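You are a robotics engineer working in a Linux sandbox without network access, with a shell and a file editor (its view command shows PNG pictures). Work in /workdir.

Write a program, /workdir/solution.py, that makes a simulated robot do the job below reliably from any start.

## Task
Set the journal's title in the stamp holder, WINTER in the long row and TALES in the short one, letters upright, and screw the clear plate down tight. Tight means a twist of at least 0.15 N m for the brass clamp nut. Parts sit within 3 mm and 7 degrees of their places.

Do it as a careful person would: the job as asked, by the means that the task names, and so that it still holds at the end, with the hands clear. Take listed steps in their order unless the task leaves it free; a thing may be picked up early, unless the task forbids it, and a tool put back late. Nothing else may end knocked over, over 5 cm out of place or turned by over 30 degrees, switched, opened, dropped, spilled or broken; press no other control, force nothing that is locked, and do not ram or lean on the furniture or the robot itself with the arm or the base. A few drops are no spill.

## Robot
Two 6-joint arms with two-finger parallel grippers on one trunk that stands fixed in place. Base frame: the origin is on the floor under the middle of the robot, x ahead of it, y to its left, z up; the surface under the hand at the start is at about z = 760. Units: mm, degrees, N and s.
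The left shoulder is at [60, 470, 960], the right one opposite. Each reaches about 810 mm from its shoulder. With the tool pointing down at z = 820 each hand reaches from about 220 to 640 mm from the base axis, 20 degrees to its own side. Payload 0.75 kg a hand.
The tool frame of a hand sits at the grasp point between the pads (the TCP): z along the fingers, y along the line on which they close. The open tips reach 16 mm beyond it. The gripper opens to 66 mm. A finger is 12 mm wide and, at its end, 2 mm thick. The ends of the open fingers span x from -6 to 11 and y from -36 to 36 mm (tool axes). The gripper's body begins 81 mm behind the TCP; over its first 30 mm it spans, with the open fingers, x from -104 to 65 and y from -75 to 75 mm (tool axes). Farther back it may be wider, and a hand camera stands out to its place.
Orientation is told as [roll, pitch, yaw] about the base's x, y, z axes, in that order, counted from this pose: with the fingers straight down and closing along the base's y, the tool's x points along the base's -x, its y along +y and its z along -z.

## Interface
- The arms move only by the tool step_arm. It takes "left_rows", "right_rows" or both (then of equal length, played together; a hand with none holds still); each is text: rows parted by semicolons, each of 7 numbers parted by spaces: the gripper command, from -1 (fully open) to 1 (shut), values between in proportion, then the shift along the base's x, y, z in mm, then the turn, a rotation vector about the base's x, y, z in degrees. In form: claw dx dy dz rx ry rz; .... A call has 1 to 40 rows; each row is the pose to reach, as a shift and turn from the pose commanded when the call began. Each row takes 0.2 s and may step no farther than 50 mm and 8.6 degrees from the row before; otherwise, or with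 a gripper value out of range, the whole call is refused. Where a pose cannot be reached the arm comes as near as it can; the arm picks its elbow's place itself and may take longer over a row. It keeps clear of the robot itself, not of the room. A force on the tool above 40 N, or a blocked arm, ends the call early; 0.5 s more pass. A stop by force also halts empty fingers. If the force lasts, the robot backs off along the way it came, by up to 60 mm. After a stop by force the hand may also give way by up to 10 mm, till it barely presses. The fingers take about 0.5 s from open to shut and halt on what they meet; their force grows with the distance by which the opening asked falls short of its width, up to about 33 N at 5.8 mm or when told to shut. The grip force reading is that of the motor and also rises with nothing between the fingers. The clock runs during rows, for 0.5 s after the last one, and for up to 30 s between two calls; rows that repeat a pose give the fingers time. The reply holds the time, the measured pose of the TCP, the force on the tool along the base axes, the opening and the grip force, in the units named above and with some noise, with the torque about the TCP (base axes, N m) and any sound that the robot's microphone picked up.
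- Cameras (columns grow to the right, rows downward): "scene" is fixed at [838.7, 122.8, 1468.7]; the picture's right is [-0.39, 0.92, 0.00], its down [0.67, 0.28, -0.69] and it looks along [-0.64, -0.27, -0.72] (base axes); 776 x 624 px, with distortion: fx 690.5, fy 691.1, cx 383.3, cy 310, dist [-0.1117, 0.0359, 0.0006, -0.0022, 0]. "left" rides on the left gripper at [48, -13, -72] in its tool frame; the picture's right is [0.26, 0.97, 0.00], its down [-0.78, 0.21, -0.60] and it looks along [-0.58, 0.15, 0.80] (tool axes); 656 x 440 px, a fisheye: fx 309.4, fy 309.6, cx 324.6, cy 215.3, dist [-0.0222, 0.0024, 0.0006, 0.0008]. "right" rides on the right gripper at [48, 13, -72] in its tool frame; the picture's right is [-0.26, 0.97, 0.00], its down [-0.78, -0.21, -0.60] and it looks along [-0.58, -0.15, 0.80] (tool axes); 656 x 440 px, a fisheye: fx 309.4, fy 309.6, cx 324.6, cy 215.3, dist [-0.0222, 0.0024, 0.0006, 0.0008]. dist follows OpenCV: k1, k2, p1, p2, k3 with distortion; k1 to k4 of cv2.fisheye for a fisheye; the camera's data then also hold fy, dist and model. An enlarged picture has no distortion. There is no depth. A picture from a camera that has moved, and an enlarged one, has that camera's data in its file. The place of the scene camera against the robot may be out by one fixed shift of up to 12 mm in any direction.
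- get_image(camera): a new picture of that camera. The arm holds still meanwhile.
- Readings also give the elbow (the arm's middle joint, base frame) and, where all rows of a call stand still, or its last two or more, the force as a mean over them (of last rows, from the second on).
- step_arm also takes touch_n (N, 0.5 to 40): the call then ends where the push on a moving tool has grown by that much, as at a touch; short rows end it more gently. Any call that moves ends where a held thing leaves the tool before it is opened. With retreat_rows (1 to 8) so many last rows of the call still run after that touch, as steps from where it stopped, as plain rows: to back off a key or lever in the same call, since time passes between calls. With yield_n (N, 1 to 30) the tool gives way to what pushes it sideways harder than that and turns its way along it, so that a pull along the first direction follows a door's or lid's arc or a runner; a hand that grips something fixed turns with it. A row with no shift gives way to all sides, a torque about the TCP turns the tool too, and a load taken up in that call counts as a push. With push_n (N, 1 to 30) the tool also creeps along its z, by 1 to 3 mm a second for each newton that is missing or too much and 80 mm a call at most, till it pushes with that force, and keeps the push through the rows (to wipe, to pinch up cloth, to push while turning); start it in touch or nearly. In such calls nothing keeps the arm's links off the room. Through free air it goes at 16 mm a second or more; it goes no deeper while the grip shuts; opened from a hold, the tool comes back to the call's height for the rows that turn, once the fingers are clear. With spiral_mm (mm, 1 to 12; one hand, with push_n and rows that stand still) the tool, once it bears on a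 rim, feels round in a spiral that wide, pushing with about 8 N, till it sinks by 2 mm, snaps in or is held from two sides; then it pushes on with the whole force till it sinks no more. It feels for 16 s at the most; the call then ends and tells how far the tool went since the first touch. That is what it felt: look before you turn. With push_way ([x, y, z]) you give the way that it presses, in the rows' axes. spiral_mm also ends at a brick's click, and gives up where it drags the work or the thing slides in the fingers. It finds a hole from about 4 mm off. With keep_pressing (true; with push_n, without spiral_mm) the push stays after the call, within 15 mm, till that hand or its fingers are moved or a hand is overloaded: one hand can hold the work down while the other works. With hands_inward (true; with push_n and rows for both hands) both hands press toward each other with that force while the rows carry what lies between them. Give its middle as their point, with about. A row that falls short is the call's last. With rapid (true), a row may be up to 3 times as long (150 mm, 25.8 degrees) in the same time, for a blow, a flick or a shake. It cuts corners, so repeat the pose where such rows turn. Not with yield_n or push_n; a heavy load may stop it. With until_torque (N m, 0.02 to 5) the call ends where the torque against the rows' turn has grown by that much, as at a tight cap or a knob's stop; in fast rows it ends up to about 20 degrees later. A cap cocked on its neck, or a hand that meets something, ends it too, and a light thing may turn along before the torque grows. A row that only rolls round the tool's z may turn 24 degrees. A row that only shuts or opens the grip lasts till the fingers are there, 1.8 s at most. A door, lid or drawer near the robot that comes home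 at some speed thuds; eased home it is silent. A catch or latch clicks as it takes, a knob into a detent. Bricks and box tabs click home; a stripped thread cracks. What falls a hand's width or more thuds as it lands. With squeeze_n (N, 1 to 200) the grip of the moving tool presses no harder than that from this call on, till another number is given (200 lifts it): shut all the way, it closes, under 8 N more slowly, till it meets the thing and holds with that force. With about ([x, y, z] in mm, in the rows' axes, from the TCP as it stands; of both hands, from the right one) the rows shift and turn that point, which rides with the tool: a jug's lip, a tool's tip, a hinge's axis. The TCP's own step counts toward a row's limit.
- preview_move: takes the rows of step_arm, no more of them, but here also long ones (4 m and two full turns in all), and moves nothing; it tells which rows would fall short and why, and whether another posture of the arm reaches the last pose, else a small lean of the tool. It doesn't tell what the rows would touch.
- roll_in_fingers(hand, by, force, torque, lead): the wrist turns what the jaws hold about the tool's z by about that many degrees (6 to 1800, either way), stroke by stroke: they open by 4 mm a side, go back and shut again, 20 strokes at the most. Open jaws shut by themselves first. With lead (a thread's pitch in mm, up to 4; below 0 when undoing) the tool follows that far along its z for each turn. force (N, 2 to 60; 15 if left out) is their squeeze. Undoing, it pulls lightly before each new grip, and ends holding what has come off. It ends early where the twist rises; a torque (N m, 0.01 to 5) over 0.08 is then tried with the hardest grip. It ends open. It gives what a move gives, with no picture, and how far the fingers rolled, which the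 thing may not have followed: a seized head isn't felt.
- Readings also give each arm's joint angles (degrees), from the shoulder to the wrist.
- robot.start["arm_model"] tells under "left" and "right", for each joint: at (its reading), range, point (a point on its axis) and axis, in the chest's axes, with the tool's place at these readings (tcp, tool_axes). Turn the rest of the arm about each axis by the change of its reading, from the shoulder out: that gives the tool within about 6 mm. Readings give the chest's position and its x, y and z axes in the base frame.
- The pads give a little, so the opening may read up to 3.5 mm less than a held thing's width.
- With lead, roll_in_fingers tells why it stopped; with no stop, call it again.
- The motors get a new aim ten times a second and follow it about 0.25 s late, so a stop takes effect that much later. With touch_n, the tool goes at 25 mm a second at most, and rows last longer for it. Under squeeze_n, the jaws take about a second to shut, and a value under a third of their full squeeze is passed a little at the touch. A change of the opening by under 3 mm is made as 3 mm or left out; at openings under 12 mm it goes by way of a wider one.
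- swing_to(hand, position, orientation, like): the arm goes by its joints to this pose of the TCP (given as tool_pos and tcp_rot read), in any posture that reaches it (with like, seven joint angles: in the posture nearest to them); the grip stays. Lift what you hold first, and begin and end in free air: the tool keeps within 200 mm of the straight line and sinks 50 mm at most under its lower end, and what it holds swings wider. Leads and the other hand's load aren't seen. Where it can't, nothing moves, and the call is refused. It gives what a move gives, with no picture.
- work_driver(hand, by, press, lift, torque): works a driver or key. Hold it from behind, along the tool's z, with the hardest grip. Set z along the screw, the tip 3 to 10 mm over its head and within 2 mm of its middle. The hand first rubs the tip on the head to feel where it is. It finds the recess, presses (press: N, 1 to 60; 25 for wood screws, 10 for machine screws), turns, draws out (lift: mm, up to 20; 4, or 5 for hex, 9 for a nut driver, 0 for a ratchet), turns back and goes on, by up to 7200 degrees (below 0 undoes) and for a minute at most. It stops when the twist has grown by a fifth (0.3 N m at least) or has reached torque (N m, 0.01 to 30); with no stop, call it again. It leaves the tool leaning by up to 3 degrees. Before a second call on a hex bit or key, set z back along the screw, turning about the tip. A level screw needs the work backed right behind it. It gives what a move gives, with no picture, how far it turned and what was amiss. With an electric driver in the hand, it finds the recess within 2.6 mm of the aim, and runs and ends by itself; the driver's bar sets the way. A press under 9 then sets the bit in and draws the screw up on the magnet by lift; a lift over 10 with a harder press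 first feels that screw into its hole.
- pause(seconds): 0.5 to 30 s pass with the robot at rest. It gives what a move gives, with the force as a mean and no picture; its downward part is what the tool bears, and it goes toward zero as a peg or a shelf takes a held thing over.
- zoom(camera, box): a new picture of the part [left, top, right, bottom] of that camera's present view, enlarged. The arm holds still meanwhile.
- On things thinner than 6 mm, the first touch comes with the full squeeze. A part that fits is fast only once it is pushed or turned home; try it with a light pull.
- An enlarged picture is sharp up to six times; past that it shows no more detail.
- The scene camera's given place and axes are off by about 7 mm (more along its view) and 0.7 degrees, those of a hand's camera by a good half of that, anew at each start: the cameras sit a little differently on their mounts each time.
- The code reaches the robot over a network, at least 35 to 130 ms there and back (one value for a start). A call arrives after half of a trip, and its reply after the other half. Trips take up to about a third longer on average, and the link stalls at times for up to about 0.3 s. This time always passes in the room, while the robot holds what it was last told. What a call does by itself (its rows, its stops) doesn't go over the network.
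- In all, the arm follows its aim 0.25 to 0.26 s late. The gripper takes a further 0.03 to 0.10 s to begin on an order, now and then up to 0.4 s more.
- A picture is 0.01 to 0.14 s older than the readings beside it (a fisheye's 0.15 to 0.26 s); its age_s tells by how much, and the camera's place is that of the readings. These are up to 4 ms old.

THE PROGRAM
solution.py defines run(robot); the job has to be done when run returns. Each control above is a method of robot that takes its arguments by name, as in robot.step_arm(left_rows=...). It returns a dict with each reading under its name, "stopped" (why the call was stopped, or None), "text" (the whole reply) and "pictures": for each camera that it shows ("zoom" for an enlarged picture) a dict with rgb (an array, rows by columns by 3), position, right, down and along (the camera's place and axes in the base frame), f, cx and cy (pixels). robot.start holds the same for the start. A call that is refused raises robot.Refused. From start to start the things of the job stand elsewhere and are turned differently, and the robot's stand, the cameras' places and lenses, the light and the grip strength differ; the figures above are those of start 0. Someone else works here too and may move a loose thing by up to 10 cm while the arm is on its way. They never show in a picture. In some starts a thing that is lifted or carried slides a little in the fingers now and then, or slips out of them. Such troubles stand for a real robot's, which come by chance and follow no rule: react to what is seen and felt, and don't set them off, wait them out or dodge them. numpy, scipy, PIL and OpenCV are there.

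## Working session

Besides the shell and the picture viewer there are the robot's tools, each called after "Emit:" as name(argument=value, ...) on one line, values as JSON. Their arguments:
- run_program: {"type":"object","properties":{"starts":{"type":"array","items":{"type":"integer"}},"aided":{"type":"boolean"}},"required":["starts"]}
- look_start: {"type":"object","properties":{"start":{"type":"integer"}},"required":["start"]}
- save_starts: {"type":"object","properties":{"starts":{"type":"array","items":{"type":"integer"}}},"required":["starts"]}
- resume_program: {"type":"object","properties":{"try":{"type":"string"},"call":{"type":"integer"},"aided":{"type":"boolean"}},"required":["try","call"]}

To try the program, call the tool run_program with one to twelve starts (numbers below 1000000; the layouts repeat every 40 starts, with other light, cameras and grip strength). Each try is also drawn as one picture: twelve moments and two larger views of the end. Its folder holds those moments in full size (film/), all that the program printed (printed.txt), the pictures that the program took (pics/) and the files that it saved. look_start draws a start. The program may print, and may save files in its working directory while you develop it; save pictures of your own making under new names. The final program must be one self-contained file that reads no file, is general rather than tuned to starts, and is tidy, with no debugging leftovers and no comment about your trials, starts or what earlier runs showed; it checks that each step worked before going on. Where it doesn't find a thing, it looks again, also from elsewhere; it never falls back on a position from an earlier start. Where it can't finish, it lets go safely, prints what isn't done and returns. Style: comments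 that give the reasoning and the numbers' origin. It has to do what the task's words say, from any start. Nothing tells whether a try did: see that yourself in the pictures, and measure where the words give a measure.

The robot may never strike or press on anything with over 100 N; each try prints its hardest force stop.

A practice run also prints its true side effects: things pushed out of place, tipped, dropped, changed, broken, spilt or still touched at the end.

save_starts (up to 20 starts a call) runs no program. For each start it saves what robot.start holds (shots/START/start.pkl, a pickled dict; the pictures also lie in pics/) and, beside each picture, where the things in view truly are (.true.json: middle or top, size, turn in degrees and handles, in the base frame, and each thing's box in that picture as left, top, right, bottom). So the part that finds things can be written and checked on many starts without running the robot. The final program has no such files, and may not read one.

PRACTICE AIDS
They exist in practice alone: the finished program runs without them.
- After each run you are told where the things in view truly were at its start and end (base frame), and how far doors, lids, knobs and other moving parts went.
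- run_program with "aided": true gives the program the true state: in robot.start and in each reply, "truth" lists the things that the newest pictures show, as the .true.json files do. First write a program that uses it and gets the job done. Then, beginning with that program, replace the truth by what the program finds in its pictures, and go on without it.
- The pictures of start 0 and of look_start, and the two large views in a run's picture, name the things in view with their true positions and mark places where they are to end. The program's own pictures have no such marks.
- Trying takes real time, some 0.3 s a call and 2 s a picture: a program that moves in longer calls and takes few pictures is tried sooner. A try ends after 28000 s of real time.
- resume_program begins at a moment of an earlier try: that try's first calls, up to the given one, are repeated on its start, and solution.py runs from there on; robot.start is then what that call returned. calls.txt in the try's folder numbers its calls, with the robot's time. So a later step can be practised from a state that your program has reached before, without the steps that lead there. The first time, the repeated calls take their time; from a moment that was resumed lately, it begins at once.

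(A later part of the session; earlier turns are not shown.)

```bash
cd /workdir; sed -n 800,1330p solution.py
```

```text
def brass_round(view, frame):
    """The share of brass in a band from 1.5 to 6 mm outside a nut's silhouette."""
    parts, scale = [at(frame, NUT_HEAD), at(frame, NUT_HUB)], view.f / length(frame[:3, 3] - view.eye)
    band = view.mask(parts, 6 * scale) > view.mask(parts, 1.5 * scale)
    return np.sum(brass(view) & band) / max(band.sum(), 1)


def locate_nut(views, near):
    """The pose of the nut that views from several sides show near a place, any way up; or None."""
    weights, pulls = [], []
    for view in views:
        for _, spot, _ in sorted(brass_in(view), key=lambda found: apart(found[1], near))[:1]:
            # Along the line of sight one view tells little.
            sight = unit(spot[:3, 3] - view.eye)
            weights.append(np.eye(3) - 0.99 * np.outer(sight, sight))
            pulls.append(weights[-1] @ spot[:3, 3])
    if not weights:
        return None
    middle = np.linalg.solve(sum(weights), sum(pulls))
    # It lies flat on one face, or on its rim, and then its x is upright.
    ways = [(0, 0), (0, 180)] + [(yaw, 90) for yaw in range(0, 360, 30)]
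    fits = [fit(views, nut_pose(middle, yaw, tilt), nut_outline,
                (6, 6, 6, 15 if tilt == 90 else 0.01, 0.01, 0.01), (4, 2, 1, 0.6)) for yaw, tilt in ways]
    frame, share, count = max(fits, key=lambda result: result[1] * (result[2] > 50))
    # Gold glitter on a card has edges everywhere, but 0.03 and more of brass round them.
    around = np.mean([brass_round(view, frame) for view in views])
    if share < 0.4 or count <= 50 or around > 0.02:
        return None
    return raised(frame, max(0, TABLE - at(frame, np.vstack([NUT_HEAD, NUT_HUB]))[:, 2].min()))


def merged(sightings, spacing):
    """One (letter, pose) per thing: the best sighting, at the mean place of those near it."""
    things = []
    for letter, frame, _ in sorted(sightings, key=lambda sighting: -sighting[2]):
        if all(apart(frame, other) > spacing for _, other in things):
            places = [other[:3, 3] for name, other, _ in sightings
                      if name == letter and apart(frame, other) < 6]
            things.append((letter, pose(np.mean(places, 0), frame[:3, :3])))
    return things


def open_table(views):
    """Points of the table, each with its distance from anything that is not bare table;
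    and those of them that are under something other than a low wooden slab."""
    grid, maps, seen = plan_view(views, (400, -200), 400, 2.0, TABLE)
    light, warm, red = (cv2.medianBlur(values, 5) for values in maps)
    # Shadows take less than 1 off the light; the robot's own stand is darker.
    bare = seen & (light > -1) & (abs(warm) < 0.2) & (abs(red) < 0.12)
    wood = (light > -0.7) & (warm > 0) & (abs(warm - 2.2 * red) < 0.2)
    room = 2.0 * cv2.distanceTransform(np.pad(np.uint8(bare), 1), cv2.DIST_L2, 5)[1:-1, 1:-1]
    points = grid[::8, ::8].reshape(-1, 3)
    return (points, room[::8, ::8].ravel()), points[(seen & ~bare & ~wood)[::8, ::8].ravel()]


# ---------------------------------------------------------------- the arms

# Links, from robot.start["arm_model"]: the upper arm has a crank at the elbow.
UPPER_ARM, CRANK, FOREARM, HAND = 300.0, 59.55, 300.0, 199.8
# Joint ranges kept to: inside the model's, clear of the stretched elbow and the straight
# wrist, where small moves of the tool need large ones, and of folding onto the trunk.
JOINT_LOW = np.array([-150, -80, 24, -110, 22, -166])
JOINT_HIGH = np.array([150, 65, 154, 110, 120, 166])
# A soft joint rests DROOP beyond its command and trails it by FRICTION either way.
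# The second rows count per unit of load (mm that the hand sinks per degree of
# the joint). All are fitted to the readings after free moves, to within about 1 mm.
DROOP = np.array([[0, -0.31, 0.36, 0, 0, 0], [0, 0.18, 0, 0.26, 0.32, 0]])
FRICTION = np.array([[0.1, 0.07, 0.44, 0.1, 0.18, 0.14], [0, 0.09, 0, 0, 0, 0]])
UPRIGHT_REACH = 570.0               # from the shoulder, with the elbow still bent by 48 degrees
FINE_JOINTS = [1, 3, 4, 5]
FINGERS_DOWN = np.diag([-1.0, 1.0, -1.0])
# The hand cameras in their tool frames, from the task.
MOUNTS = {"left": pose((48, -13, -72), turn((-31.2, -24.01, 72.45))),
          "right": pose((48, 13, -72), turn((-25.7, -33.38, 100.78)))}
# Parts of the hand picture to enlarge: 56 degrees wide ahead of the fingers,
# 40 degrees wide round their tips, and between them to the end of a held plate.
WIDE, CLOSE, BEHIND = [198, 10, 458, 270], [228, 50, 428, 250], [198, 140, 458, 400]
WIDE_OPEN = 66.0
# The fingers toe in, so they hold with their tips, whose middle is at PINCH.
PINCH = np.array([3.4, 0, 16.2])
# At this height of the TCP a hanging stamp clears the studs by 15 mm.
CRUISE = TABLE + 126


def overhead(tool):
    return raised(tool, max(0, CRUISE - tool[2, 3]))


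def finger_hulls(width):
    """Convex parts of both fingers in the tool frame, measured on silhouettes."""
    blade = np.vstack([corners((-1.54, 8.41), (-0.07, 1.67), [16.2]),
                       corners((-30, 21.1), (8.9, 33.9), [-52])])
    root = corners((-30, 19), (12, 70), (-30, -52))
    return [(part + (0, width / 2, 0)) * (1, side, 1) for part in (blade, root) for side in (1, -1)]


def filled(part, spacing):
    """Points all through a body with eight corners."""
    cell = part.reshape(2, 2, 2, 3)
    for axis in range(3):
        count = int(length(np.diff(cell, axis=axis)).max() / spacing) + 2
        cell = np.linspace(cell.take(0, axis), cell.take(1, axis), count, axis=axis)
    return cell.reshape(-1, 3)


@functools.cache
def hand_points(opening):
    """The fingers, their carriages, the camera, the gripper's body as the task gives it,
    and a margin for what is wider farther back."""
    behind = [corners((-30, 20), (-75, 75), (-52, -81)), corners((25, 68), (-35, 35), (-59, -81)),
              corners((-104, 65), (-75, 75), (-81, -111)), corners((-124, -104), (-75, 75), (-104, -150))]
    return np.vstack([filled(part, 6) for part in finger_hulls(opening)[:2]]
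                     + [filled(part, 10) for part in finger_hulls(opening)[2:] + behind])


def meets_stand(tool):
    """The arms stand on a slab; preview_move keeps the hand 180 mm ahead or 870 mm high."""
    x, _, z = at(tool, hand_points(WIDE_OPEN)).T
    return np.any((x < 185) & (z < 872))


class Arm:
    """One arm. Poses are true ones: the calibration is applied both ways."""

    def __init__(self, robot, side):
        self.robot, self.side = robot, side
        self.shoulder = np.add(robot.start["chest position"],
                               robot.start["arm_model"][side]["point"][1]).round()
        self.errors, self.mount = np.zeros((3, 6)), MOUNTS[side]
        self.opening, self.cast, self.trim = WIDE_OPEN, np.zeros(5), np.zeros(6)
        self.aim, self.command, self.drift = None, None, 0
        self.read(robot.start)

    def forward(self, joints):
        waist = about(2, joints[0])
        forearm = waist @ about(1, joints[1] + joints[2])
        hand = forearm @ about(2, joints[3]) @ about(1, joints[4]) @ about(2, joints[5])
        elbow = self.shoulder + waist @ about(1, joints[1]) @ (CRANK, 0, UPPER_ARM)
        return pose(elbow + FOREARM * forearm[:, 2] + HAND * hand[:, 2], hand)

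    def solve(self, tool):
        """Joint angles for a tool pose, with the elbow up and the wrist unflipped."""
        wrist = tool[:3, 3] - HAND * tool[:3, 2] - self.shoulder
        span, upper = length(wrist), np.hypot(CRANK, UPPER_ARM)
        waist, lean = angle_of(wrist[1], wrist[0]), angle_of(length(wrist[:2]), wrist[2])
        shoulder = (lean - angle_of(CRANK, UPPER_ARM)
                    - arc_of((upper ** 2 + span ** 2 - FOREARM ** 2) / (2 * upper * span)))
        forearm = lean + arc_of((FOREARM ** 2 + span ** 2 - upper ** 2) / (2 * FOREARM * span))
        hand = (about(2, waist) @ about(1, forearm)).T @ tool[:3, :3]
        return np.array([waist, shoulder, forearm - shoulder, angle_of(hand[1, 2], hand[0, 2]),
                         arc_of(hand[2, 2]), angle_of(hand[2, 1], -hand[2, 0])])

    def misreading(self, joints):
        """A joint's true angle less its reading: an offset and a wave of two per turn."""
        phase = np.radians(2 * joints)
        return self.errors[0] + self.errors[1] * np.sin(phase) + self.errors[2] * np.cos(phase)

    def tool_at(self, joints):
        return self.forward(joints + self.misreading(joints))

    def joints_for(self, tool):
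        joints = self.solve(tool)
        return joints - self.misreading(joints - self.errors[0])

    def reaches(self, tool):
        """Whether a pose can be reached from above."""
        return all(np.all((JOINT_LOW < joints) & (joints < JOINT_HIGH))
                   for joints in map(self.joints_for, (overhead(tool), tool))) and not meets_stand(tool)

    def stretch(self, tool):
        """Degrees by which the elbow is straighter than 58, from where on moves scatter more."""
        return max(0, 58 - self.joints_for(tool)[2])

    def read(self, reply):
        rotation = Rotation.from_euler("xyz", reply[self.side + "_tcp_rot"], degrees=True)
        self.joints = self.solve(pose(reply[self.side + "_tool_pos"],
                                      rotation.as_matrix() @ FINGERS_DOWN))
        self.width = reply[self.side + "_gripper_width"]
        self.reply = reply

    @property
    def tool(self):
        return self.tool_at(self.joints)

    @property
    def torque(self):
        """The twist on the tool, in N m. The last joint is a spring of 0.147 N m a degree (fitted
        to the torque readings), and its lag tells the twist with a third of their scatter."""
        return 0.147 * (self.command[5] - self.joints[5])

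    def levers(self, joints, point):
        """How far a point of the tool goes per degree of each joint."""
        return np.array([at(self.forward(joints + step), point) for step in np.eye(6)]) \
            - at(self.forward(joints), point)

    def command_for(self, joints, sense):
        """The command under which joints that move in that sense (or 0) get there."""
        load = -self.levers(joints, (-10, 0, -120))[:, 2]
        return joints - DROOP[0] - DROOP[1] * load + sense * (FRICTION[0] + FRICTION[1] * load)

    def anchor(self):
        """Rows count from the last command, so make that known with an absolute move."""
        self.aim, self.trim = raised(self.tool, 2), np.zeros(6)
        self.swing(self.command_for(self.joints_for(self.aim), 0))

    def swing(self, command):
        tool, self.command = self.forward(command), command
        angles = Rotation.from_matrix(tool[:3, :3] @ FINGERS_DOWN).as_euler("xyz", degrees=True)
        self.read(self.robot.swing_to(hand=self.side, position=tool[:3, 3].tolist(),
                                      orientation=angles.tolist(),
                                      like=list(self.reply[self.side + "_joint angles"])))
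        self.drift = 0

    def send(self, commands):
        """Plays joint commands as rows of step_arm."""
        for first in range(0, len(commands), 40):
            batch, origin = commands[first:first + 40], self.forward(self.command)
            rows = [np.r_[1 - 2 * self.opening / WIDE_OPEN, tool[:3, 3] - origin[:3, 3],
                          turn_of(tool[:3, :3] @ origin[:3, :3].T)]
                    for tool in map(self.forward, batch)]
            text = ";".join(" ".join(f"{value:.3f}" for value in row) for row in rows)
            self.read(self.robot.step_arm(**{self.side + "_rows": text}))
            self.command, self.drift = batch[-1], self.drift + 0.012
            reason = self.reply["stopped"] or next((key for key in self.reply if "out of reach" in key), None)
            if reason:
                self.anchor()
                raise Trouble(f"the {self.side} arm did not get there: {reason}")

    def line(self, start, goal, step):
        """Poses along a straight line. The hand turns as the joints would turn it,
        which keeps the twist joint inside its range."""
        a, b = self.solve(start), self.solve(goal)
        hands = [self.forward(a + (b - a) * t)[:3, :3] for t in np.linspace(0, 1, 7)]
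        swing = sum(length(turn_of(p.T @ q)) for p, q in zip(hands, hands[1:]))
        count = int(max(length(goal[:3, 3] - start[:3, 3]) / step, swing / 5.5)) + 1
        return [pose(start[:3, 3] + (goal[:3, 3] - start[:3, 3]) * t,
                     self.forward(a + (b - a) * t)[:3, :3]) for t in np.arange(1, count + 1) / count]

    def glide(self, *legs):
        """Follows legs (pose, mm per row), leading each moving joint by its friction.

        The lead is taken off at the end, or the joints would creep on.
        """
        commands, last, sense = [], self.joints_for(self.aim) + self.trim, np.zeros(6)
        for goal, step in legs:
            for tool in self.line(self.aim, goal, step):
                joints = self.joints_for(tool) + self.trim
                moving = abs(joints - last) > 0.06
                sense, last = np.where(moving, np.sign(joints - last), sense), np.where(moving, joints, last)
                commands.append(self.command_for(joints, sense))
            self.aim = goal
        self.send(commands + [commands[-1], self.command_for(joints, 0)])

    def travel(self, goal):
        """Up, across and down to a pose, above everything on the table."""
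        self.trim = np.zeros(6)
        self.glide((overhead(self.aim), 12), (overhead(goal), 28), (goal, 12))
        self.renew_command()

    def renew_command(self):
        """The robot's idea of the last command creeps away from ours with every call."""
        if self.drift > 0.12:
            self.swing(self.command)

    def park(self):
        self.travel(pose((300, 0.77 * self.shoulder[1], TABLE + 200), FINGERS_DOWN))

    def settle(self, goal, point=PINCH, tolerance=0.9, yaw_tolerance=1.0):
        """Comes down to a pose in free air, again and again till a point of the tool is there.

        What it misses by is trimmed off the shoulder and the wrist, whose steps are
        finer than the waist's. The trim stays for the way further down.
        """
        for _ in range(6):
            self.glide((raised(goal, 9), 8), (goal, 4))
            if self.is_pressing():
                raise Trouble(f"the {self.side} hand met something where there should be air")
            # The height scatters most and matters least, so it is trimmed by half only.
            miss = (at(goal, point) - at(self.tool, point)) * (1, 1, 0.5)
            yaw = turn_of(goal[:3, :3] @ self.tool[:3, :3].T)[2]
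            yaws = [turn_of(self.forward(self.joints + step)[:3, :3] @ self.forward(self.joints)[:3, :3].T)[2]
                    for step in np.eye(6)]
            effects = np.c_[self.levers(self.joints, point), yaws][FINE_JOINTS]
            self.trim[FINE_JOINTS] += 0.6 * np.clip(np.linalg.solve(effects.T, np.r_[miss, yaw]), -0.8, 0.8)
            if length(miss[:2]) < tolerance and abs(miss[2]) < 2 and abs(yaw) < yaw_tolerance:
                return
        if length(miss) > 5:
            raise Trouble(f"the {self.side} hand stays {length(miss):.0f} mm off its place")

    def is_pressing(self):
        """Whether the hand bears down hard: friction reads as under 6 N in free air."""
        return self.tool[2, 3] - self.aim[2, 3] > 2 and self.reply[self.side + "_ft_force"][2] > 12

    def lower(self, goal, step=4.0):
        """Straight down to a pose, or till something is met; returns the height left.

        Friction hides light touches from the force reading, but the arm is a spring of
        1.5 N a mm, and in free air it sticks for 6 mm at most: staying further behind
        its aim means a touch, of some 10 N. Stretched out it is softer and sticks longer;
        folded up it is so stiff that the force tells first.
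        """
        sticking = 6.5 + 0.12 * self.stretch(goal)
        while (left := self.tool[2, 3] - goal[2, 3]) > 1.5:
            behind = self.tool[2, 3] - self.aim[2, 3]
            if behind > sticking or self.is_pressing():
                self.aim = raised(self.aim, behind - 0.5)
                self.send([self.command_for(self.joints_for(self.aim) + self.trim, 0)])
                break
            down = np.clip(min(step, sticking + 1.5 - behind), 2, max(left, 2))
            self.glide((raised(goal, left - behind - down), 4.1))
        return left

    def stir(self, radius):
        """Bears down with some 5 N and goes round, so that a part caught on an edge slips in."""
        middle = raised(self.aim, -3.5)
        sides = CIRCLE[np.arange(0, 60, 6) % 36]
        self.glide(*[(pose(radius * side) @ middle, 4) for side in sides], (middle, 4))

    def twist(self, angle, step):
        """Turns the last joint alone to that angle, by so many degrees a row."""
        start, self.aim = self.command, self.aim @ flat(0, 0, 0, angle - self.command[5])
        self.send(np.linspace(start, np.r_[start[:5], angle], int(abs(angle - start[5]) / step) + 2)[1:])

    def roll(self, angle):
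        """Turns the hand about its pinch, and forward by the thread's lead, as a nut goes."""
        pinch = self.aim @ pose(PINCH)
        self.glide(*[(pinch @ flat(0, 0, LEAD * part / 360, part) @ pose(-PINCH), 4)
                     for part in np.linspace(0, angle, int(angle / 16) + 2)[1:]])

    def grip(self, opening):
        """Sets the fingers' gap; 0 shuts them with full force."""
        self.opening = opening
        self.send([self.command] * 3)

    def look(self, box=WIDE):
        # A picture is up to 0.26 s old, so the arm must have been still for longer.
        self.read(self.robot.pause(seconds=0.5))
        return View(self.robot.zoom(camera=self.side, box=box)["pictures"]["zoom"], self)

    def vantages(self, point, distance, headings, tilts=(-15, 0, -30, 15)):
        """Reachable tool poses that have a point in the middle of the WIDE view.

        At no tilt the fingers point down and the view slants by 23 degrees toward
        the heading; a negative tilt makes it steeper.
        """
        sight = at(self.mount, distance * np.array([0, -0.24, 0.97]))
        for tilt, heading in itertools.product(tilts, headings):
            rotation = about(2, heading) @ about(1, -tilt) @ FINGERS_DOWN
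            tool = pose(point - rotation @ sight, rotation)
            if self.reaches(tool):
                yield tool


# ---------------------------------------------------------------- calibration

def table_features(view):
    """SIFT features of the table's pattern: their lines of sight and descriptors."""
    step = 0.5
    grid = level_grid(view.on_level(np.array([[328, 328]]), TABLE)[0], 190, step, TABLE)
    light = view.values(LIGHT, grid)
    pattern = np.clip(128 + 600 * (light / (cv2.GaussianBlur(light, (0, 0), 12) + 1) - 1), 0, 255)
    usable = view.shows(grid) & (length(grid - view.eye) < 340) & (view.values(WARM, grid) < 0.5)
    keys, descriptors = cv2.SIFT_create(900, contrastThreshold=0.008).detectAndCompute(
        pattern.astype(np.uint8), cv2.erode(usable.astype(np.uint8), disc(8)))
    points = grid[0, 0] + step * np.array([(*key.pt, 0) for key in keys]).reshape(-1, 3)
    return points, view.rays(view.pixels(points)), descriptors


def table_matches(views):
    """Per pair of views, the lines of sight to the same spots of the table."""
    features, matches = [table_features(view) for view in views], []
    for i, j in itertools.combinations(range(len(views)), 2):
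        (points_i, rays_i, looks_i), (points_j, rays_j, looks_j) = features[i], features[j]
        # Uncalibrated views disagree by up to 45 mm, less than the pattern's repeat.
        near = length(points_i[:, None] - points_j) < 45
        if near.sum() < 50:
            continue
        pairs = np.array([(found[0].queryIdx, found[0].trainIdx) for found in
                          cv2.BFMatcher().knnMatch(looks_i, looks_j, 2, near.astype(np.uint8))
                          if len(found) == 2 and found[0].distance < 0.75 * found[1].distance])
        if len(pairs) < 8:
            continue
        a, b = points_i[pairs[:, 0], :2].copy(), points_j[pairs[:, 1], :2].copy()
        _, agree = cv2.estimateAffine2D(a, b, ransacReprojThreshold=1.2)
        if agree is not None and agree.sum() >= 8:
            pairs = pairs[agree[:, 0] > 0][:60]
            matches.append((i, j, rays_i[pairs[:, 0]], rays_j[pairs[:, 1]]))
    return matches


def find_fingers(arm, views):
    """Shifts the camera's mount till the fingers' outline lies on that in the views."""
    def model(view, frame):
        edges = np.vstack([outline(view, frame, blade, LIGHT, -1, 1.0)
                           for blade in finger_hulls(view.width)[:2]])
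        return edges[edges[:, 2] > -10]

    for view in views:
        view.place(np.eye(4))
        view.hidden[:] = 0
    fingers, share, _ = fit(views, np.eye(4), model, (4, 4, 7, 0.01, 0.01, 0.01), (9, 5, 2, 1, 0.5))
    if share > 0.5:
        arm.mount = inverse(fingers) @ arm.mount
    for view in views:
        view.place()
    return share


def table_colour(views):
    """The table's channels in one camera: it is the brighter half of what is seen."""
    values = np.hstack([[channel[::8, ::8].ravel() for channel in view.channels] for view in views])
    return np.median(values[:, values[LIGHT] > np.median(values[LIGHT])], 1)


def calibrate(arms, views):
    """Fits the joints' errors and the cameras' turn so that all views agree on the table.

    Returns the median disagreement that is left.
    """
    for arm in arms:
        own = [view for view in views if view.arm is arm]
        find_fingers(arm, own)
        arm.cast = table_colour(own)
    mounts, matches = [arm.mount for arm in arms], table_matches(views)
    if not matches:
        return np.inf
    # Expected sizes of the offsets, the waves and the mount's turn, as measured.
    spread = np.r_[1.2, 0.5, 0.5, 3, 1.5, 3, [0.3] * 12, [0.4] * 3]

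    def disagreement(values):
        for arm, mount, errors in zip(arms, mounts, values.reshape(len(arms), -1) * spread):
            arm.errors = errors[:18].reshape(3, 6)
            arm.mount = pose(PINCH, turn(errors[18:])) @ pose(-PINCH) @ mount
        cameras = [view.arm.tool_at(view.joints) @ view.arm.mount for view in views]
        return np.vstack([meet_level(cameras[i], a, TABLE) - meet_level(cameras[j], b, TABLE)
                          for i, j, a, b in matches])[:, :2]

    def misfit(values, scale):
        # Wrong matches count for little, but the expected sizes count in full: they
        # alone tell an offset of the twist joint from a turn of the camera.
        misses = disagreement(values).ravel() / scale
        return np.r_[np.sign(misses) * np.sqrt(np.log1p(misses ** 2)), 0.7 * values]

    values = np.zeros(len(arms) * len(spread))
    for scale in (6, 1.5, 0.4):
        values = least_squares(misfit, values, args=(scale,), max_nfev=12).x
    left = np.median(length(disagreement(values)))
    for view in views:
        view.place()
    return left


# ---------------------------------------------------------------- planning

class Obstacles:
    """Bodies taken as upright boxes that stand on the table.

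    A pose that clears them can be reached from straight above. Clutter is points, 16 mm
    apart, under things of unknown shape; the highest of those, the journal, has 45 mm.
    """

    def __init__(self, bodies, clutter=()):
        boxes = [cv2.minAreaRect(body[:, :2].astype(np.float32)) for body in bodies]
        self.boxes = [(flat(*middle, body[:, 2].max(), yaw), np.divide(size, 2))
                      for body, (middle, size, yaw) in zip(bodies, boxes)]
        self.clutter = KDTree(clutter[:, :2]) if len(clutter) else None

    def gaps(self, points):
        gaps = np.full(len(points), 99.0)
        if self.clutter is not None:
            gaps = np.maximum(self.clutter.query(points[:, :2])[0] - 11, points[:, 2] - TABLE - 45)
        for frame, half in self.boxes:
            x, y, z = ((points - frame[:3, 3]) @ frame[:3, :3]).T
            gaps = np.minimum(gaps, np.maximum(np.maximum(abs(x) - half[0], abs(y) - half[1]), z))
        return gaps

    def clearance(self, tool, opening):
        points = at(tool, hand_points(opening))
        points = points[points[:, 2] < TABLE + STUD_TOP + 15]
        return min(self.gaps(points).min(initial=99), points[:, 2].min(initial=9999) - TABLE)


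class Grasp:
    """How a hand holds a thing: the tool's pose in the thing's frame, and the width held."""

    def __init__(self, tool, width):
        self.tool, self.width, self.opening = tool, width, min(width + 9, WIDE_OPEN)


def pinches(depth, width, sides, leans, above=np.eye(3), beyond=0):
    """Grasps that far under a thing's top, with the hand turned and leaning about the closing line.

    The tips of a hand that comes from the side pass beyond the thing's axis by that much.
    """
    hands = [above @ about(2, side) @ about(1, lean) @ FINGERS_DOWN for side in sides for lean in leans]
    return [Grasp(pose((*(beyond * hand[:2, 2]), -depth), hand) @ pose(-PINCH), width) for hand in hands]


# A stamp is pinched 13 mm under its top, so the tips end 11 mm over the holder's rails.
# Only a grip on its front and back leaves room for its neighbours in the row. Leaning
# adds reach, and at 45 degrees the same grip serves a lying and a standing stamp.
# One that lies close to something is taken near its foot, or by its ends.
SIDES, LEVEL = (0, 180, 90, 270), (75, 90, 105, -75, -90, -105)
POCKET_GRASPS = pinches(13, 14, (0, 180), (0, -15, 15, 30))
RAISING_GRASPS = pinches(13, 14, SIDES, [45])
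STAMP_GRASPS = (pinches(13, 14, SIDES, (0, -15, 15, -30, 30, 60, 120, -120) + LEVEL) + RAISING_GRASPS
                + pinches(29, 14, SIDES, LEVEL)
                + pinches(21, 42, (90, 270), (0, -15, 15, -30, 30), about(1, -90)))
PLATE_DEPTH, NUT_DEPTH, FETCHING_DEPTH, STUD_DEPTH = 9.0, 9.5, 7.0, 12.0
PLATE_GRASPS = pinches(PLATE_DEPTH, 54, (0, 180), (0, 15, -15, 30, -30))
NUT_GRASP, = pinches(NUT_DEPTH, 23.5, [0], [0])
# A nut that has fallen over is righted like a stamp, by a quarter turn at a time. From its
# rim it is taken below its widest part, or it would be squeezed out; the gripper's body then
# clears the table only if the hand leans by a little less than half of that turn.
RIGHTING_GRASPS, TIPPING_GRASPS, CARRYING_GRASPS = (
    pinches(FETCHING_DEPTH, 23.5, (0, 180), leans, beyond=4.5)
    for leans in ([-46.5], [133.5], (0, 15, -15, 30) + LEVEL))
FETCHING_GRASPS = RIGHTING_GRASPS + TIPPING_GRASPS + CARRYING_GRASPS + pinches(5, 23.5, [0], [180])
STUD_GRASPS = pinches(STUD_DEPTH, 6, range(0, 360, 30), (15, -15, 30, -30))
STROKE = 320.0                      # the last joint's sweep
TIGHT = 0.15                        # N m, from the task


def effort(arm, grasp, frame, obstacles):
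    """How awkward a grasp is with the thing at that pose; infinite if it can't be done."""
    tool = frame @ grasp.tool
    lean = arc_of(-tool[2, 2])
    if lean > 47 or not arm.reaches(tool):
        return np.inf
    room = obstacles.clearance(tool, grasp.opening)
    if room < 3:
```

```bash
cd /workdir; sed -n 1330,1720p solution.py
```

```text
    if room < 3:
        return np.inf
    return 0.2 * lean + 1.5 * max(0, 9 - room) + 0.5 * arm.stretch(tool) + 0.1 * grasp.width


def cheapest(options):
    """The least costly of some (cost, ...) tuples, or None if none is possible."""
    best = min(options, key=lambda option: option[0], default=(np.inf,))
    return best if best[0] < np.inf else None


class Planner:
    """Chooses the next move of one stamp, as (cost, arm, grasp, goal pose).

    Only the right arm reaches the holder, and only with the stamp upright and held by
    its front and back. Other stamps go there by way of free spots on the table.
    """

    def __init__(self, arms, obstacles, table):
        self.arms, self.obstacles, self.table = arms, obstacles, table

    def rests(self, upright):
        """Poses on free table, at the spots that are least out of reach for both arms."""
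        points, room = self.table
        points = points[np.minimum(room, self.obstacles.gaps(points)) > (26 if upright else 36)]
        # Nearer than 266 mm the robot's stand is in the way of a turned hand.
        awkward = (np.max([length(points - arm.shoulder) for arm in self.arms], 0)
                   + 3 * np.maximum(0, 266 - points[:, 0]))
        spots = []
        for point in points[np.argsort(awkward)]:
            if len(spots) < 50 and all(length(point - spot) > 30 for spot in spots):
                spots.append(point)
        return [flat(x, y, TABLE + 42, yaw) if upright else lying(x, y, TABLE + 7, yaw)
                for x, y, _ in spots for yaw in range(0, 360, 30)]

    def move(self, frame, goals, onward, grasps=STAMP_GRASPS):
        """The best move from a pose to one of some goals; onward(goal) is the cost from there."""
        later = functools.cache(lambda index: onward(goals[index]))
        starts = [(effort(arm, grasp, frame, self.obstacles), arm, grasp)
                  for arm in self.arms for grasp in grasps]
        best = (np.inf,)
        for cost, arm, grasp in sorted(starts, key=lambda start: start[0]):
            for index, goal in enumerate(goals):
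                # Of equally good goals the first is taken.
                total = cost + 0.01 * index
                if total < best[0]:
                    total += effort(arm, grasp, goal, self.obstacles)
                if total < best[0] and total + later(index) < best[0]:
                    best = total + later(index), arm, grasp, goal
        return cheapest([best])

    def last_move(self, goal):
        """A function that gives the best single move from any pose to that goal."""
        arm = self.arms[1]
        ends = [(effort(arm, grasp, goal, self.obstacles), grasp) for grasp in POCKET_GRASPS]
        return lambda frame: cheapest((cost + effort(arm, grasp, frame, self.obstacles), arm, grasp, goal)
                                      for cost, grasp in ends if cost < np.inf)

    def to_pocket(self, frame, pocket):
        return self.last_move(pocket)(frame)

    def toward_pocket(self, frame, pocket):
        last = self.last_move(pocket)
        return self.move(frame, self.rests(True), lambda rest: (last(rest) or [np.inf])[0])

    def stand_up(self, frame):
        def taking(rest):
            # Its letter is yet to be read, so either pair of sides may be the one to hold.
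            return np.mean([min(30, *(effort(self.arms[1], grasp, rest @ flat(0, 0, 0, yaw), self.obstacles)
                                      for grasp in POCKET_GRASPS)) for yaw in (0, 90)])

        def standing_up(rest):
            return min(effort(arm, grasp, rest, self.obstacles) + 5 * (arm is self.arms[0])
                       for arm in self.arms for grasp in RAISING_GRASPS)

        return self.move(frame, self.rests(True), taking) or self.move(frame, self.rests(False), standing_up)

    def fetch_nut(self, frame):
        """A nut's move, followed by its present pose turned about its axis to suit the grasp."""
        def moving(tilt, height, next_grasps):
            def onward(rest):
                return min(effort(self.arms[1], grasp, rest, self.obstacles) for grasp in next_grasps)

            rests = [nut_pose((*rest[:2, 3], TABLE + height), yaw_of(rest), tilt) for rest in self.rests(True)]
            starts = [frame @ flat(0, 0, 0, spin) for spin in range(0, 360, 30)]
            moves = [self.move(start, rests, onward, FETCHING_GRASPS) for start in starts]
            return cheapest(move + (start,) for move, start in zip(moves, starts) if move)

        # The head's middle is 9 mm high if the nut is upright, 12 mm on its rim and 5 mm upside down.
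        stages = [(0, 9, [NUT_GRASP]), (90, 12, RIGHTING_GRASPS)]
        if frame[2, 2] < -0.5:
            stages += [(90, 12, CARRYING_GRASPS), (180, 5, TIPPING_GRASPS)]
        return next(filter(None, itertools.starmap(moving, stages)), None)


# ---------------------------------------------------------------- the job

class Stamp:
    """A stamp as last seen; the letter of a lying one is not known."""

    def __init__(self, letter, frame):
        self.letter, self.frame = letter, frame

    def is_at(self, letter, goal):
        """In its pocket a stamp has no play to speak of; caught on the rim it is 14 mm too high."""
        period = 180 if letter in TURNABLE else 360
        return (self.letter == letter and apart(self.frame, goal) < 4.5
                and self.frame[2, 3] < goal[2, 3] + 7
                and abs(wrapped(yaw_of(self.frame) - yaw_of(goal), period)) < 6)

    def stands_in(self, holder):
        return self.letter is not None and within(*at(inverse(holder), self.frame[:3, 3])[:2], 62, 34)


def stamps_in(views):
    return [Stamp(*thing) for thing in merged([found for view in views for found in standing_stamps(view)], 14)]


class Job:
    """What is known of the things on the table, and the steps of the work."""

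    def __init__(self, robot):
        self.arms = self.left, self.right = Arm(robot, "left"), Arm(robot, "right")
        self.holder = self.rack = self.plate = self.table = self.clutter = self.working = None
        self.stamps, self.nuts, self.surveys = [], [], 0
        self.drawn = False                              # whether the holder has been drawn nearer
        self.covered = False                            # whether the plate is on the holder
        self.load = None                                # the grasp on what is held, and places for it
        self.seated = set()                             # the studs whose nut has met the plate
        self.twists = {}                                # the twist that each stud's nut has last borne

    # ------------------------------------------------------------ looking

    def use(self, arm):
        """The arms share the middle of the table, so the idle one keeps to its side."""
        if self.working not in (None, arm):
            self.working.park()
        self.working = arm
        return arm

    def look_at(self, arm, point, distance, heading, box=WIDE):
        """A view of a point, with the heading nearest to that one which can be reached."""
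        headings = heading + np.array([0, 30, -30, 60, -60, 90, -90, 120, -120, 150, -150, 180])
        tool = next(arm.vantages(np.asarray(point, float), distance, headings), None)
        if tool is None:
            return []
        self.use(arm).travel(tool)
        return [arm.look(box)]

    def scan(self):
        """Views of all the table within reach, from other places and sides each time."""
        views = []
        for arm in self.arms:
            arm.opening, side = WIDE_OPEN, np.sign(arm.shoulder[1])
            for row, x in enumerate((300, 420, 540)):
                line = np.arange(-560, 270, 160) + 80 * ((row + self.surveys) % 2)
                for y in line[(side * line > -100) & (line < 270)][::(-1) ** row]:
                    heading = 90 * abs((len(views) + self.surveys) % 6 - 3) - 135
                    views += self.look_at(arm, (x, y, TABLE + 30), 230, heading)
        self.surveys += 1
        return views

    def survey(self):
        """Takes stock of everything afresh."""
        views = self.scan()
        if self.table is None and calibrate(self.arms, views) > 1:
            raise Trouble("the hand cameras' pictures do not agree on the table")
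        self.table, self.clutter = open_table(views)
        self.find_stamps(views)
        spotted = spot_holder(views, (430, -170), 230)[0]
        self.find_holder(holder_under(self.stamps), self.holder, spotted, spotted @ flat(0, 0, 0, 180))
        self.plate = None if self.covered else find_plate(views)
        self.nuts = []
        # What seems to be higher up than a nut can lie is in truth larger than one.
        brass = [found for view in views for found in brass_in(view) if found[1][2, 3] < TABLE + 95]
        for _, spot in merged(brass, 20):
            self.find_nut(spot)

    def find_stamps(self, views):
        self.stamps = stamps_in(views)
        frames = [stamp.frame for stamp in self.stamps]
        for _, frame in merged([found for view in views for found in lying_stamps(view, frames)], 10):
            self.stamps.append(Stamp(None, frame))
        # From this far heights are good to a few mm only, so take the nearest that can be.
        for stamp in self.stamps:
            height = stamp.frame[2, 3] - TABLE
            if stamp.letter or height < 12:
                stamp.frame = raised(stamp.frame, min(0, 48 - height) if stamp.letter else 7 - height)
        if self.rack is None and frames:
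            self.rack = find_rack(views, frames)

    def find_holder(self, *guesses):
        """Measures the holder from close by, and reads what is set in it."""
        for frame in (guess for guess in guesses if guess is not None):
            self.right.opening = WIDE_OPEN
            views = [view for heading in (0, 90, -90)
                     for view in self.look_at(self.right, at(frame, (0, 0, RAILS + 12)), 165, heading)]
            self.stamps = ([stamp for stamp in self.stamps if not stamp.stands_in(frame)]
                           + [stamp for stamp in stamps_in(views) if stamp.stands_in(frame)])
            title = self.title_in(frame)
            found = fit_holder(views, frame, 4, title if len(title) > BY_CHANCE else [], [])
            if found is not None:
                self.holder, self.covered = found, is_covered(views, found)
                return
        raise Trouble("the stamp holder was not found")

    def find_nut(self, near):
        """Looks at a place from three sides, and takes a loose nut that is there into stock."""
        for arm in (self.right, self.left):
            arm.opening = WIDE_OPEN
            views = [view for heading in (0, 120, -120) for view in self.look_at(arm, near[:3, 3], 175, heading)]
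            if views:
                break
        nut = locate_nut(views, near)
        if nut is not None and all(apart(nut, other) > 10 for other in self.nuts):
            studs = [self.holder @ pose((x, 0, 0)) for x in (-STUD_X, STUD_X)]
            if is_lying(nut) or all(apart(nut, stud) > 10 for stud in studs):
                self.nuts.append(nut)

    def title_in(self, holder):
        """The part of the title that is set, if the holder has that pose."""
        return [(letter, x, y) for letter, x, y in TITLE
                if self.covered or any(apart(holder @ pose((x, y, 0)), stamp.frame) < 6
                                       for stamp in self.stamps if stamp.letter == letter)]

    def follow_holder(self, views, covers=()):
        """Brings the holder's pose up to date, as it gives way a little to every touch."""
        found = fit_holder(views, self.holder, 3, self.title_in(self.holder), covers)
        if found is None:
            raise Trouble("the holder is not where it was")
        self.holder = found

    def obstacles(self, *others, clutter=()):
        """Everything known on the table, but for the things at those poses."""
        things = ([(stamp.frame, STAMP) for stamp in self.stamps] + [(nut, NUT) for nut in self.nuts]
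                  + [(self.holder, part) for part in HOLDER] + [(self.rack, RACK), (self.plate, PLATE)])
        return Obstacles([at(frame, body) for frame, body in things
                          if frame is not None and not any(frame is other for other in others)], clutter)

    # ------------------------------------------------------------ handling

    def reach_down(self, arm, goal, depth):
        """Brings the open fingers down round a thing, whose top the tips pass by that depth."""
        arm.settle(raised(goal, depth + 8), tolerance=1.2)
        # A stretched arm may bounce as if it had met something, but seldom twice.
        if arm.lower(goal, 6) > 4 and arm.lower(goal, 3) > 4:
            raise Trouble("the fingers met something on their way down")

    def grip_on(self, arm, frame, grasp, depth):
        arm.grip(grasp.opening)
        self.reach_down(arm, frame @ grasp.tool, depth)
        self.shut(arm, grasp)

    def shut(self, arm, grasp):
        arm.grip(0)
        # The pads give, so the opening reads up to 3.5 mm short.
        if not -3.5 < arm.width - grasp.width < 2:
            raise Trouble(f"the fingers shut to {arm.width:.0f} mm, not to {grasp.width:.0f}")

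    def take(self, arm, frame, grasp, depth, rests):
        """Picks up a thing and returns its pose in the hand; rests are places for it in need."""
        self.grip_on(arm, frame, grasp, depth)
        along = at(inverse(arm.tool) @ frame @ grasp.tool, PINCH) - PINCH
        self.load = grasp, rests
        arm.glide((raised(arm.aim, 22), 4))
        return pose(along * (1, 0, 1)) @ inverse(grasp.tool)

    def let_go(self, arm, opening):
        arm.grip(opening)
        self.load = None
        arm.glide((raised(arm.aim, 18), 4), (raised(arm.aim, 36), 8))

    def draw_holder(self):
        """Draws the holder nearer by a stud if an upright hand can't work that stud's nut.

        The holder follows by about half the stud's way and turns by 0.4 degrees a mm,
        so 50 mm keep it well inside the task's 5 cm and 30 degrees.
        """
        arm = self.right
        stud = max((self.holder @ pose((x, 0, STUD_TOP)) for x in (-STUD_X, STUD_X)),
                   key=lambda stud: length(stud[:3, 3] - arm.shoulder))
        inward = (arm.shoulder - stud[:3, 3]) * (1, 1, 0)
        if self.drawn or length(inward) < UPRIGHT_REACH + 5:
            return
        across = self.holder[:3, 1] * (self.holder[:3, 1] @ inward)
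        way = pose(min(length(inward) - UPRIGHT_REACH, 50) * unit(inward + 0.5 * across))
        obstacles = self.obstacles(self.holder)
        swept = at(way @ self.holder, filled(HOLDER[0], 8))
        if any(Obstacles([at(stamp.frame, STAMP)]).gaps(swept).min() < 5
               for stamp in self.stamps if not stamp.stands_in(self.holder)):
            return
        choice = cheapest((sum(effort(arm, grasp, end, obstacles) for end in (stud, way @ stud)), grasp)
                          for grasp in STUD_GRASPS)
        if choice is None:
            raise Trouble("the holder is out of reach")
        grasp = choice[1]
        self.use(arm).travel(raised(stud @ grasp.tool, 40))
        self.grip_on(arm, stud, grasp, STUD_DEPTH)
        self.drawn, self.holder = True, None
        arm.glide((way @ arm.aim, 2))
        self.let_go(arm, grasp.opening + 8)
        self.survey()

    # ------------------------------------------------------------ the letters

    def pockets(self):
        return [(letter, self.holder @ pose((x, y, TYPE_HIGH))) for letter, x, y in TITLE]

    def next_move(self):
        """The simplest move that brings the title on, as (stamp, move); None when it is set."""
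        pockets = self.pockets()
        loose = [stamp for stamp in self.stamps if not any(stamp.is_at(*pocket) for pocket in pockets)]
        empty = [pocket for pocket in pockets if not any(stamp.is_at(*pocket) for stamp in self.stamps)]
        if not empty:
            return None
        wanted = [(stamp, goal) for letter, goal in empty for stamp in loose if stamp.letter == letter]

        def planner(stamp):
            return Planner(self.arms, self.obstacles(stamp.frame), self.table)

        def is_free(goal, stamp):
            return self.obstacles(stamp.frame, self.holder).gaps(at(goal, [(0, 0, -30)]))[0] > 7

        direct = ((stamp, planner(stamp).to_pocket(stamp.frame, goal))
                  for stamp, goal in wanted if is_free(goal, stamp))
        # One that stands wrongly in the holder also goes by way of the table.
        indirect = ((stamp, planner(stamp).toward_pocket(stamp.frame, goal)) for stamp, goal in wanted
                    if not planner(stamp).to_pocket(stamp.frame, goal) or apart(stamp.frame, self.holder) < 70)
        unread = ((stamp, planner(stamp).stand_up(stamp.frame)) for stamp in loose if stamp.letter is None)
        for stamp, move in itertools.chain(direct, indirect, unread):
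            if move:
                return stamp, move
        raise Trouble("no stamp was found, or could be reached, for " + " ".join(letter for letter, _ in empty))

    def sight(self, stamp, arm, near):
        """Brings up to date the pose of a stamp that should be near a pose.

        The hand looks from where it is, unless the stamp is lying, then from two other sides.
        """
        others = [other.frame for other in self.stamps if other is not stamp and other.letter]
        heading = yaw_of(arm.aim) + 180
        middle = middle_of(near) if is_lying(near) else near[:3, 3]
        for turned in (0, 120) if is_lying(near) else (None, 0, 120):
            views = ([arm.look(CLOSE)] if turned is None
                     else self.look_at(arm, middle, 160, heading + turned, CLOSE))
            for view in views:
                for letter, frame, _ in lying_stamps(view, others) if is_lying(near) else standing_stamps(view):
                    if apart(frame, near) < 9:
                        stamp.letter, stamp.frame = letter, frame
                        return
        raise Trouble(f"a stamp ({stamp.letter or 'lying'}) is not where it should be")

    def move_stamp(self, stamp, arm, grasp, goal):
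        """Makes a planned move, unless a close look speaks against it; returns whether it did."""
        letter, planned = stamp.letter, stamp.frame
        hover = raised(planned @ grasp.tool, 65 if is_lying(planned) else 42)
        self.use(arm).opening = 50
        arm.travel(hover)
        self.sight(stamp, arm, planned)
        if arm.aim is not hover:
            arm.travel(hover)
        if letter and letter in TURNABLE and abs(wrapped(yaw_of(stamp.frame) - yaw_of(planned))) > 90:
            stamp.frame = stamp.frame @ flat(0, 0, 0, 180)
        if (stamp.letter != letter or length(turn_of(planned[:3, :3].T @ stamp.frame[:3, :3])) > 8
                or any(stamp.is_at(*pocket) for pocket in self.pockets())):
            return False
        self.stamps.remove(stamp)
        planner = Planner(self.arms, self.obstacles(), self.table)
        held = self.take(arm, stamp.frame, grasp, 13, planner.rests(not is_lying(planned)) + [stamp.frame])
        if apart(goal, self.holder) < 60:
            goal = self.insert(arm, held, inverse(self.holder) @ goal)
        else:
            self.set_down(arm, held, goal, not is_lying(goal))
        self.let_go(arm, grasp.opening)
        stamp.frame = goal
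        self.stamps.append(stamp)
        if not is_lying(goal):
            self.sight(stamp, arm, goal)
        return True

    def in_hand(self, view, held):
        frame = held_stamp(view, view.tool @ held)
        if frame is None:
            raise Trouble("the stamp's label is not to be seen in the fingers")
        return inverse(view.tool) @ frame

    def set_down(self, arm, held, rest, labelled):
        """Puts the held thing on the table; a label on its top tells if it has slid in the fingers."""
        # A touch too high up may mean that it has slid since it was looked at.
        for _ in range(2):
            arm.travel(raised(rest @ inverse(held), 30))
```

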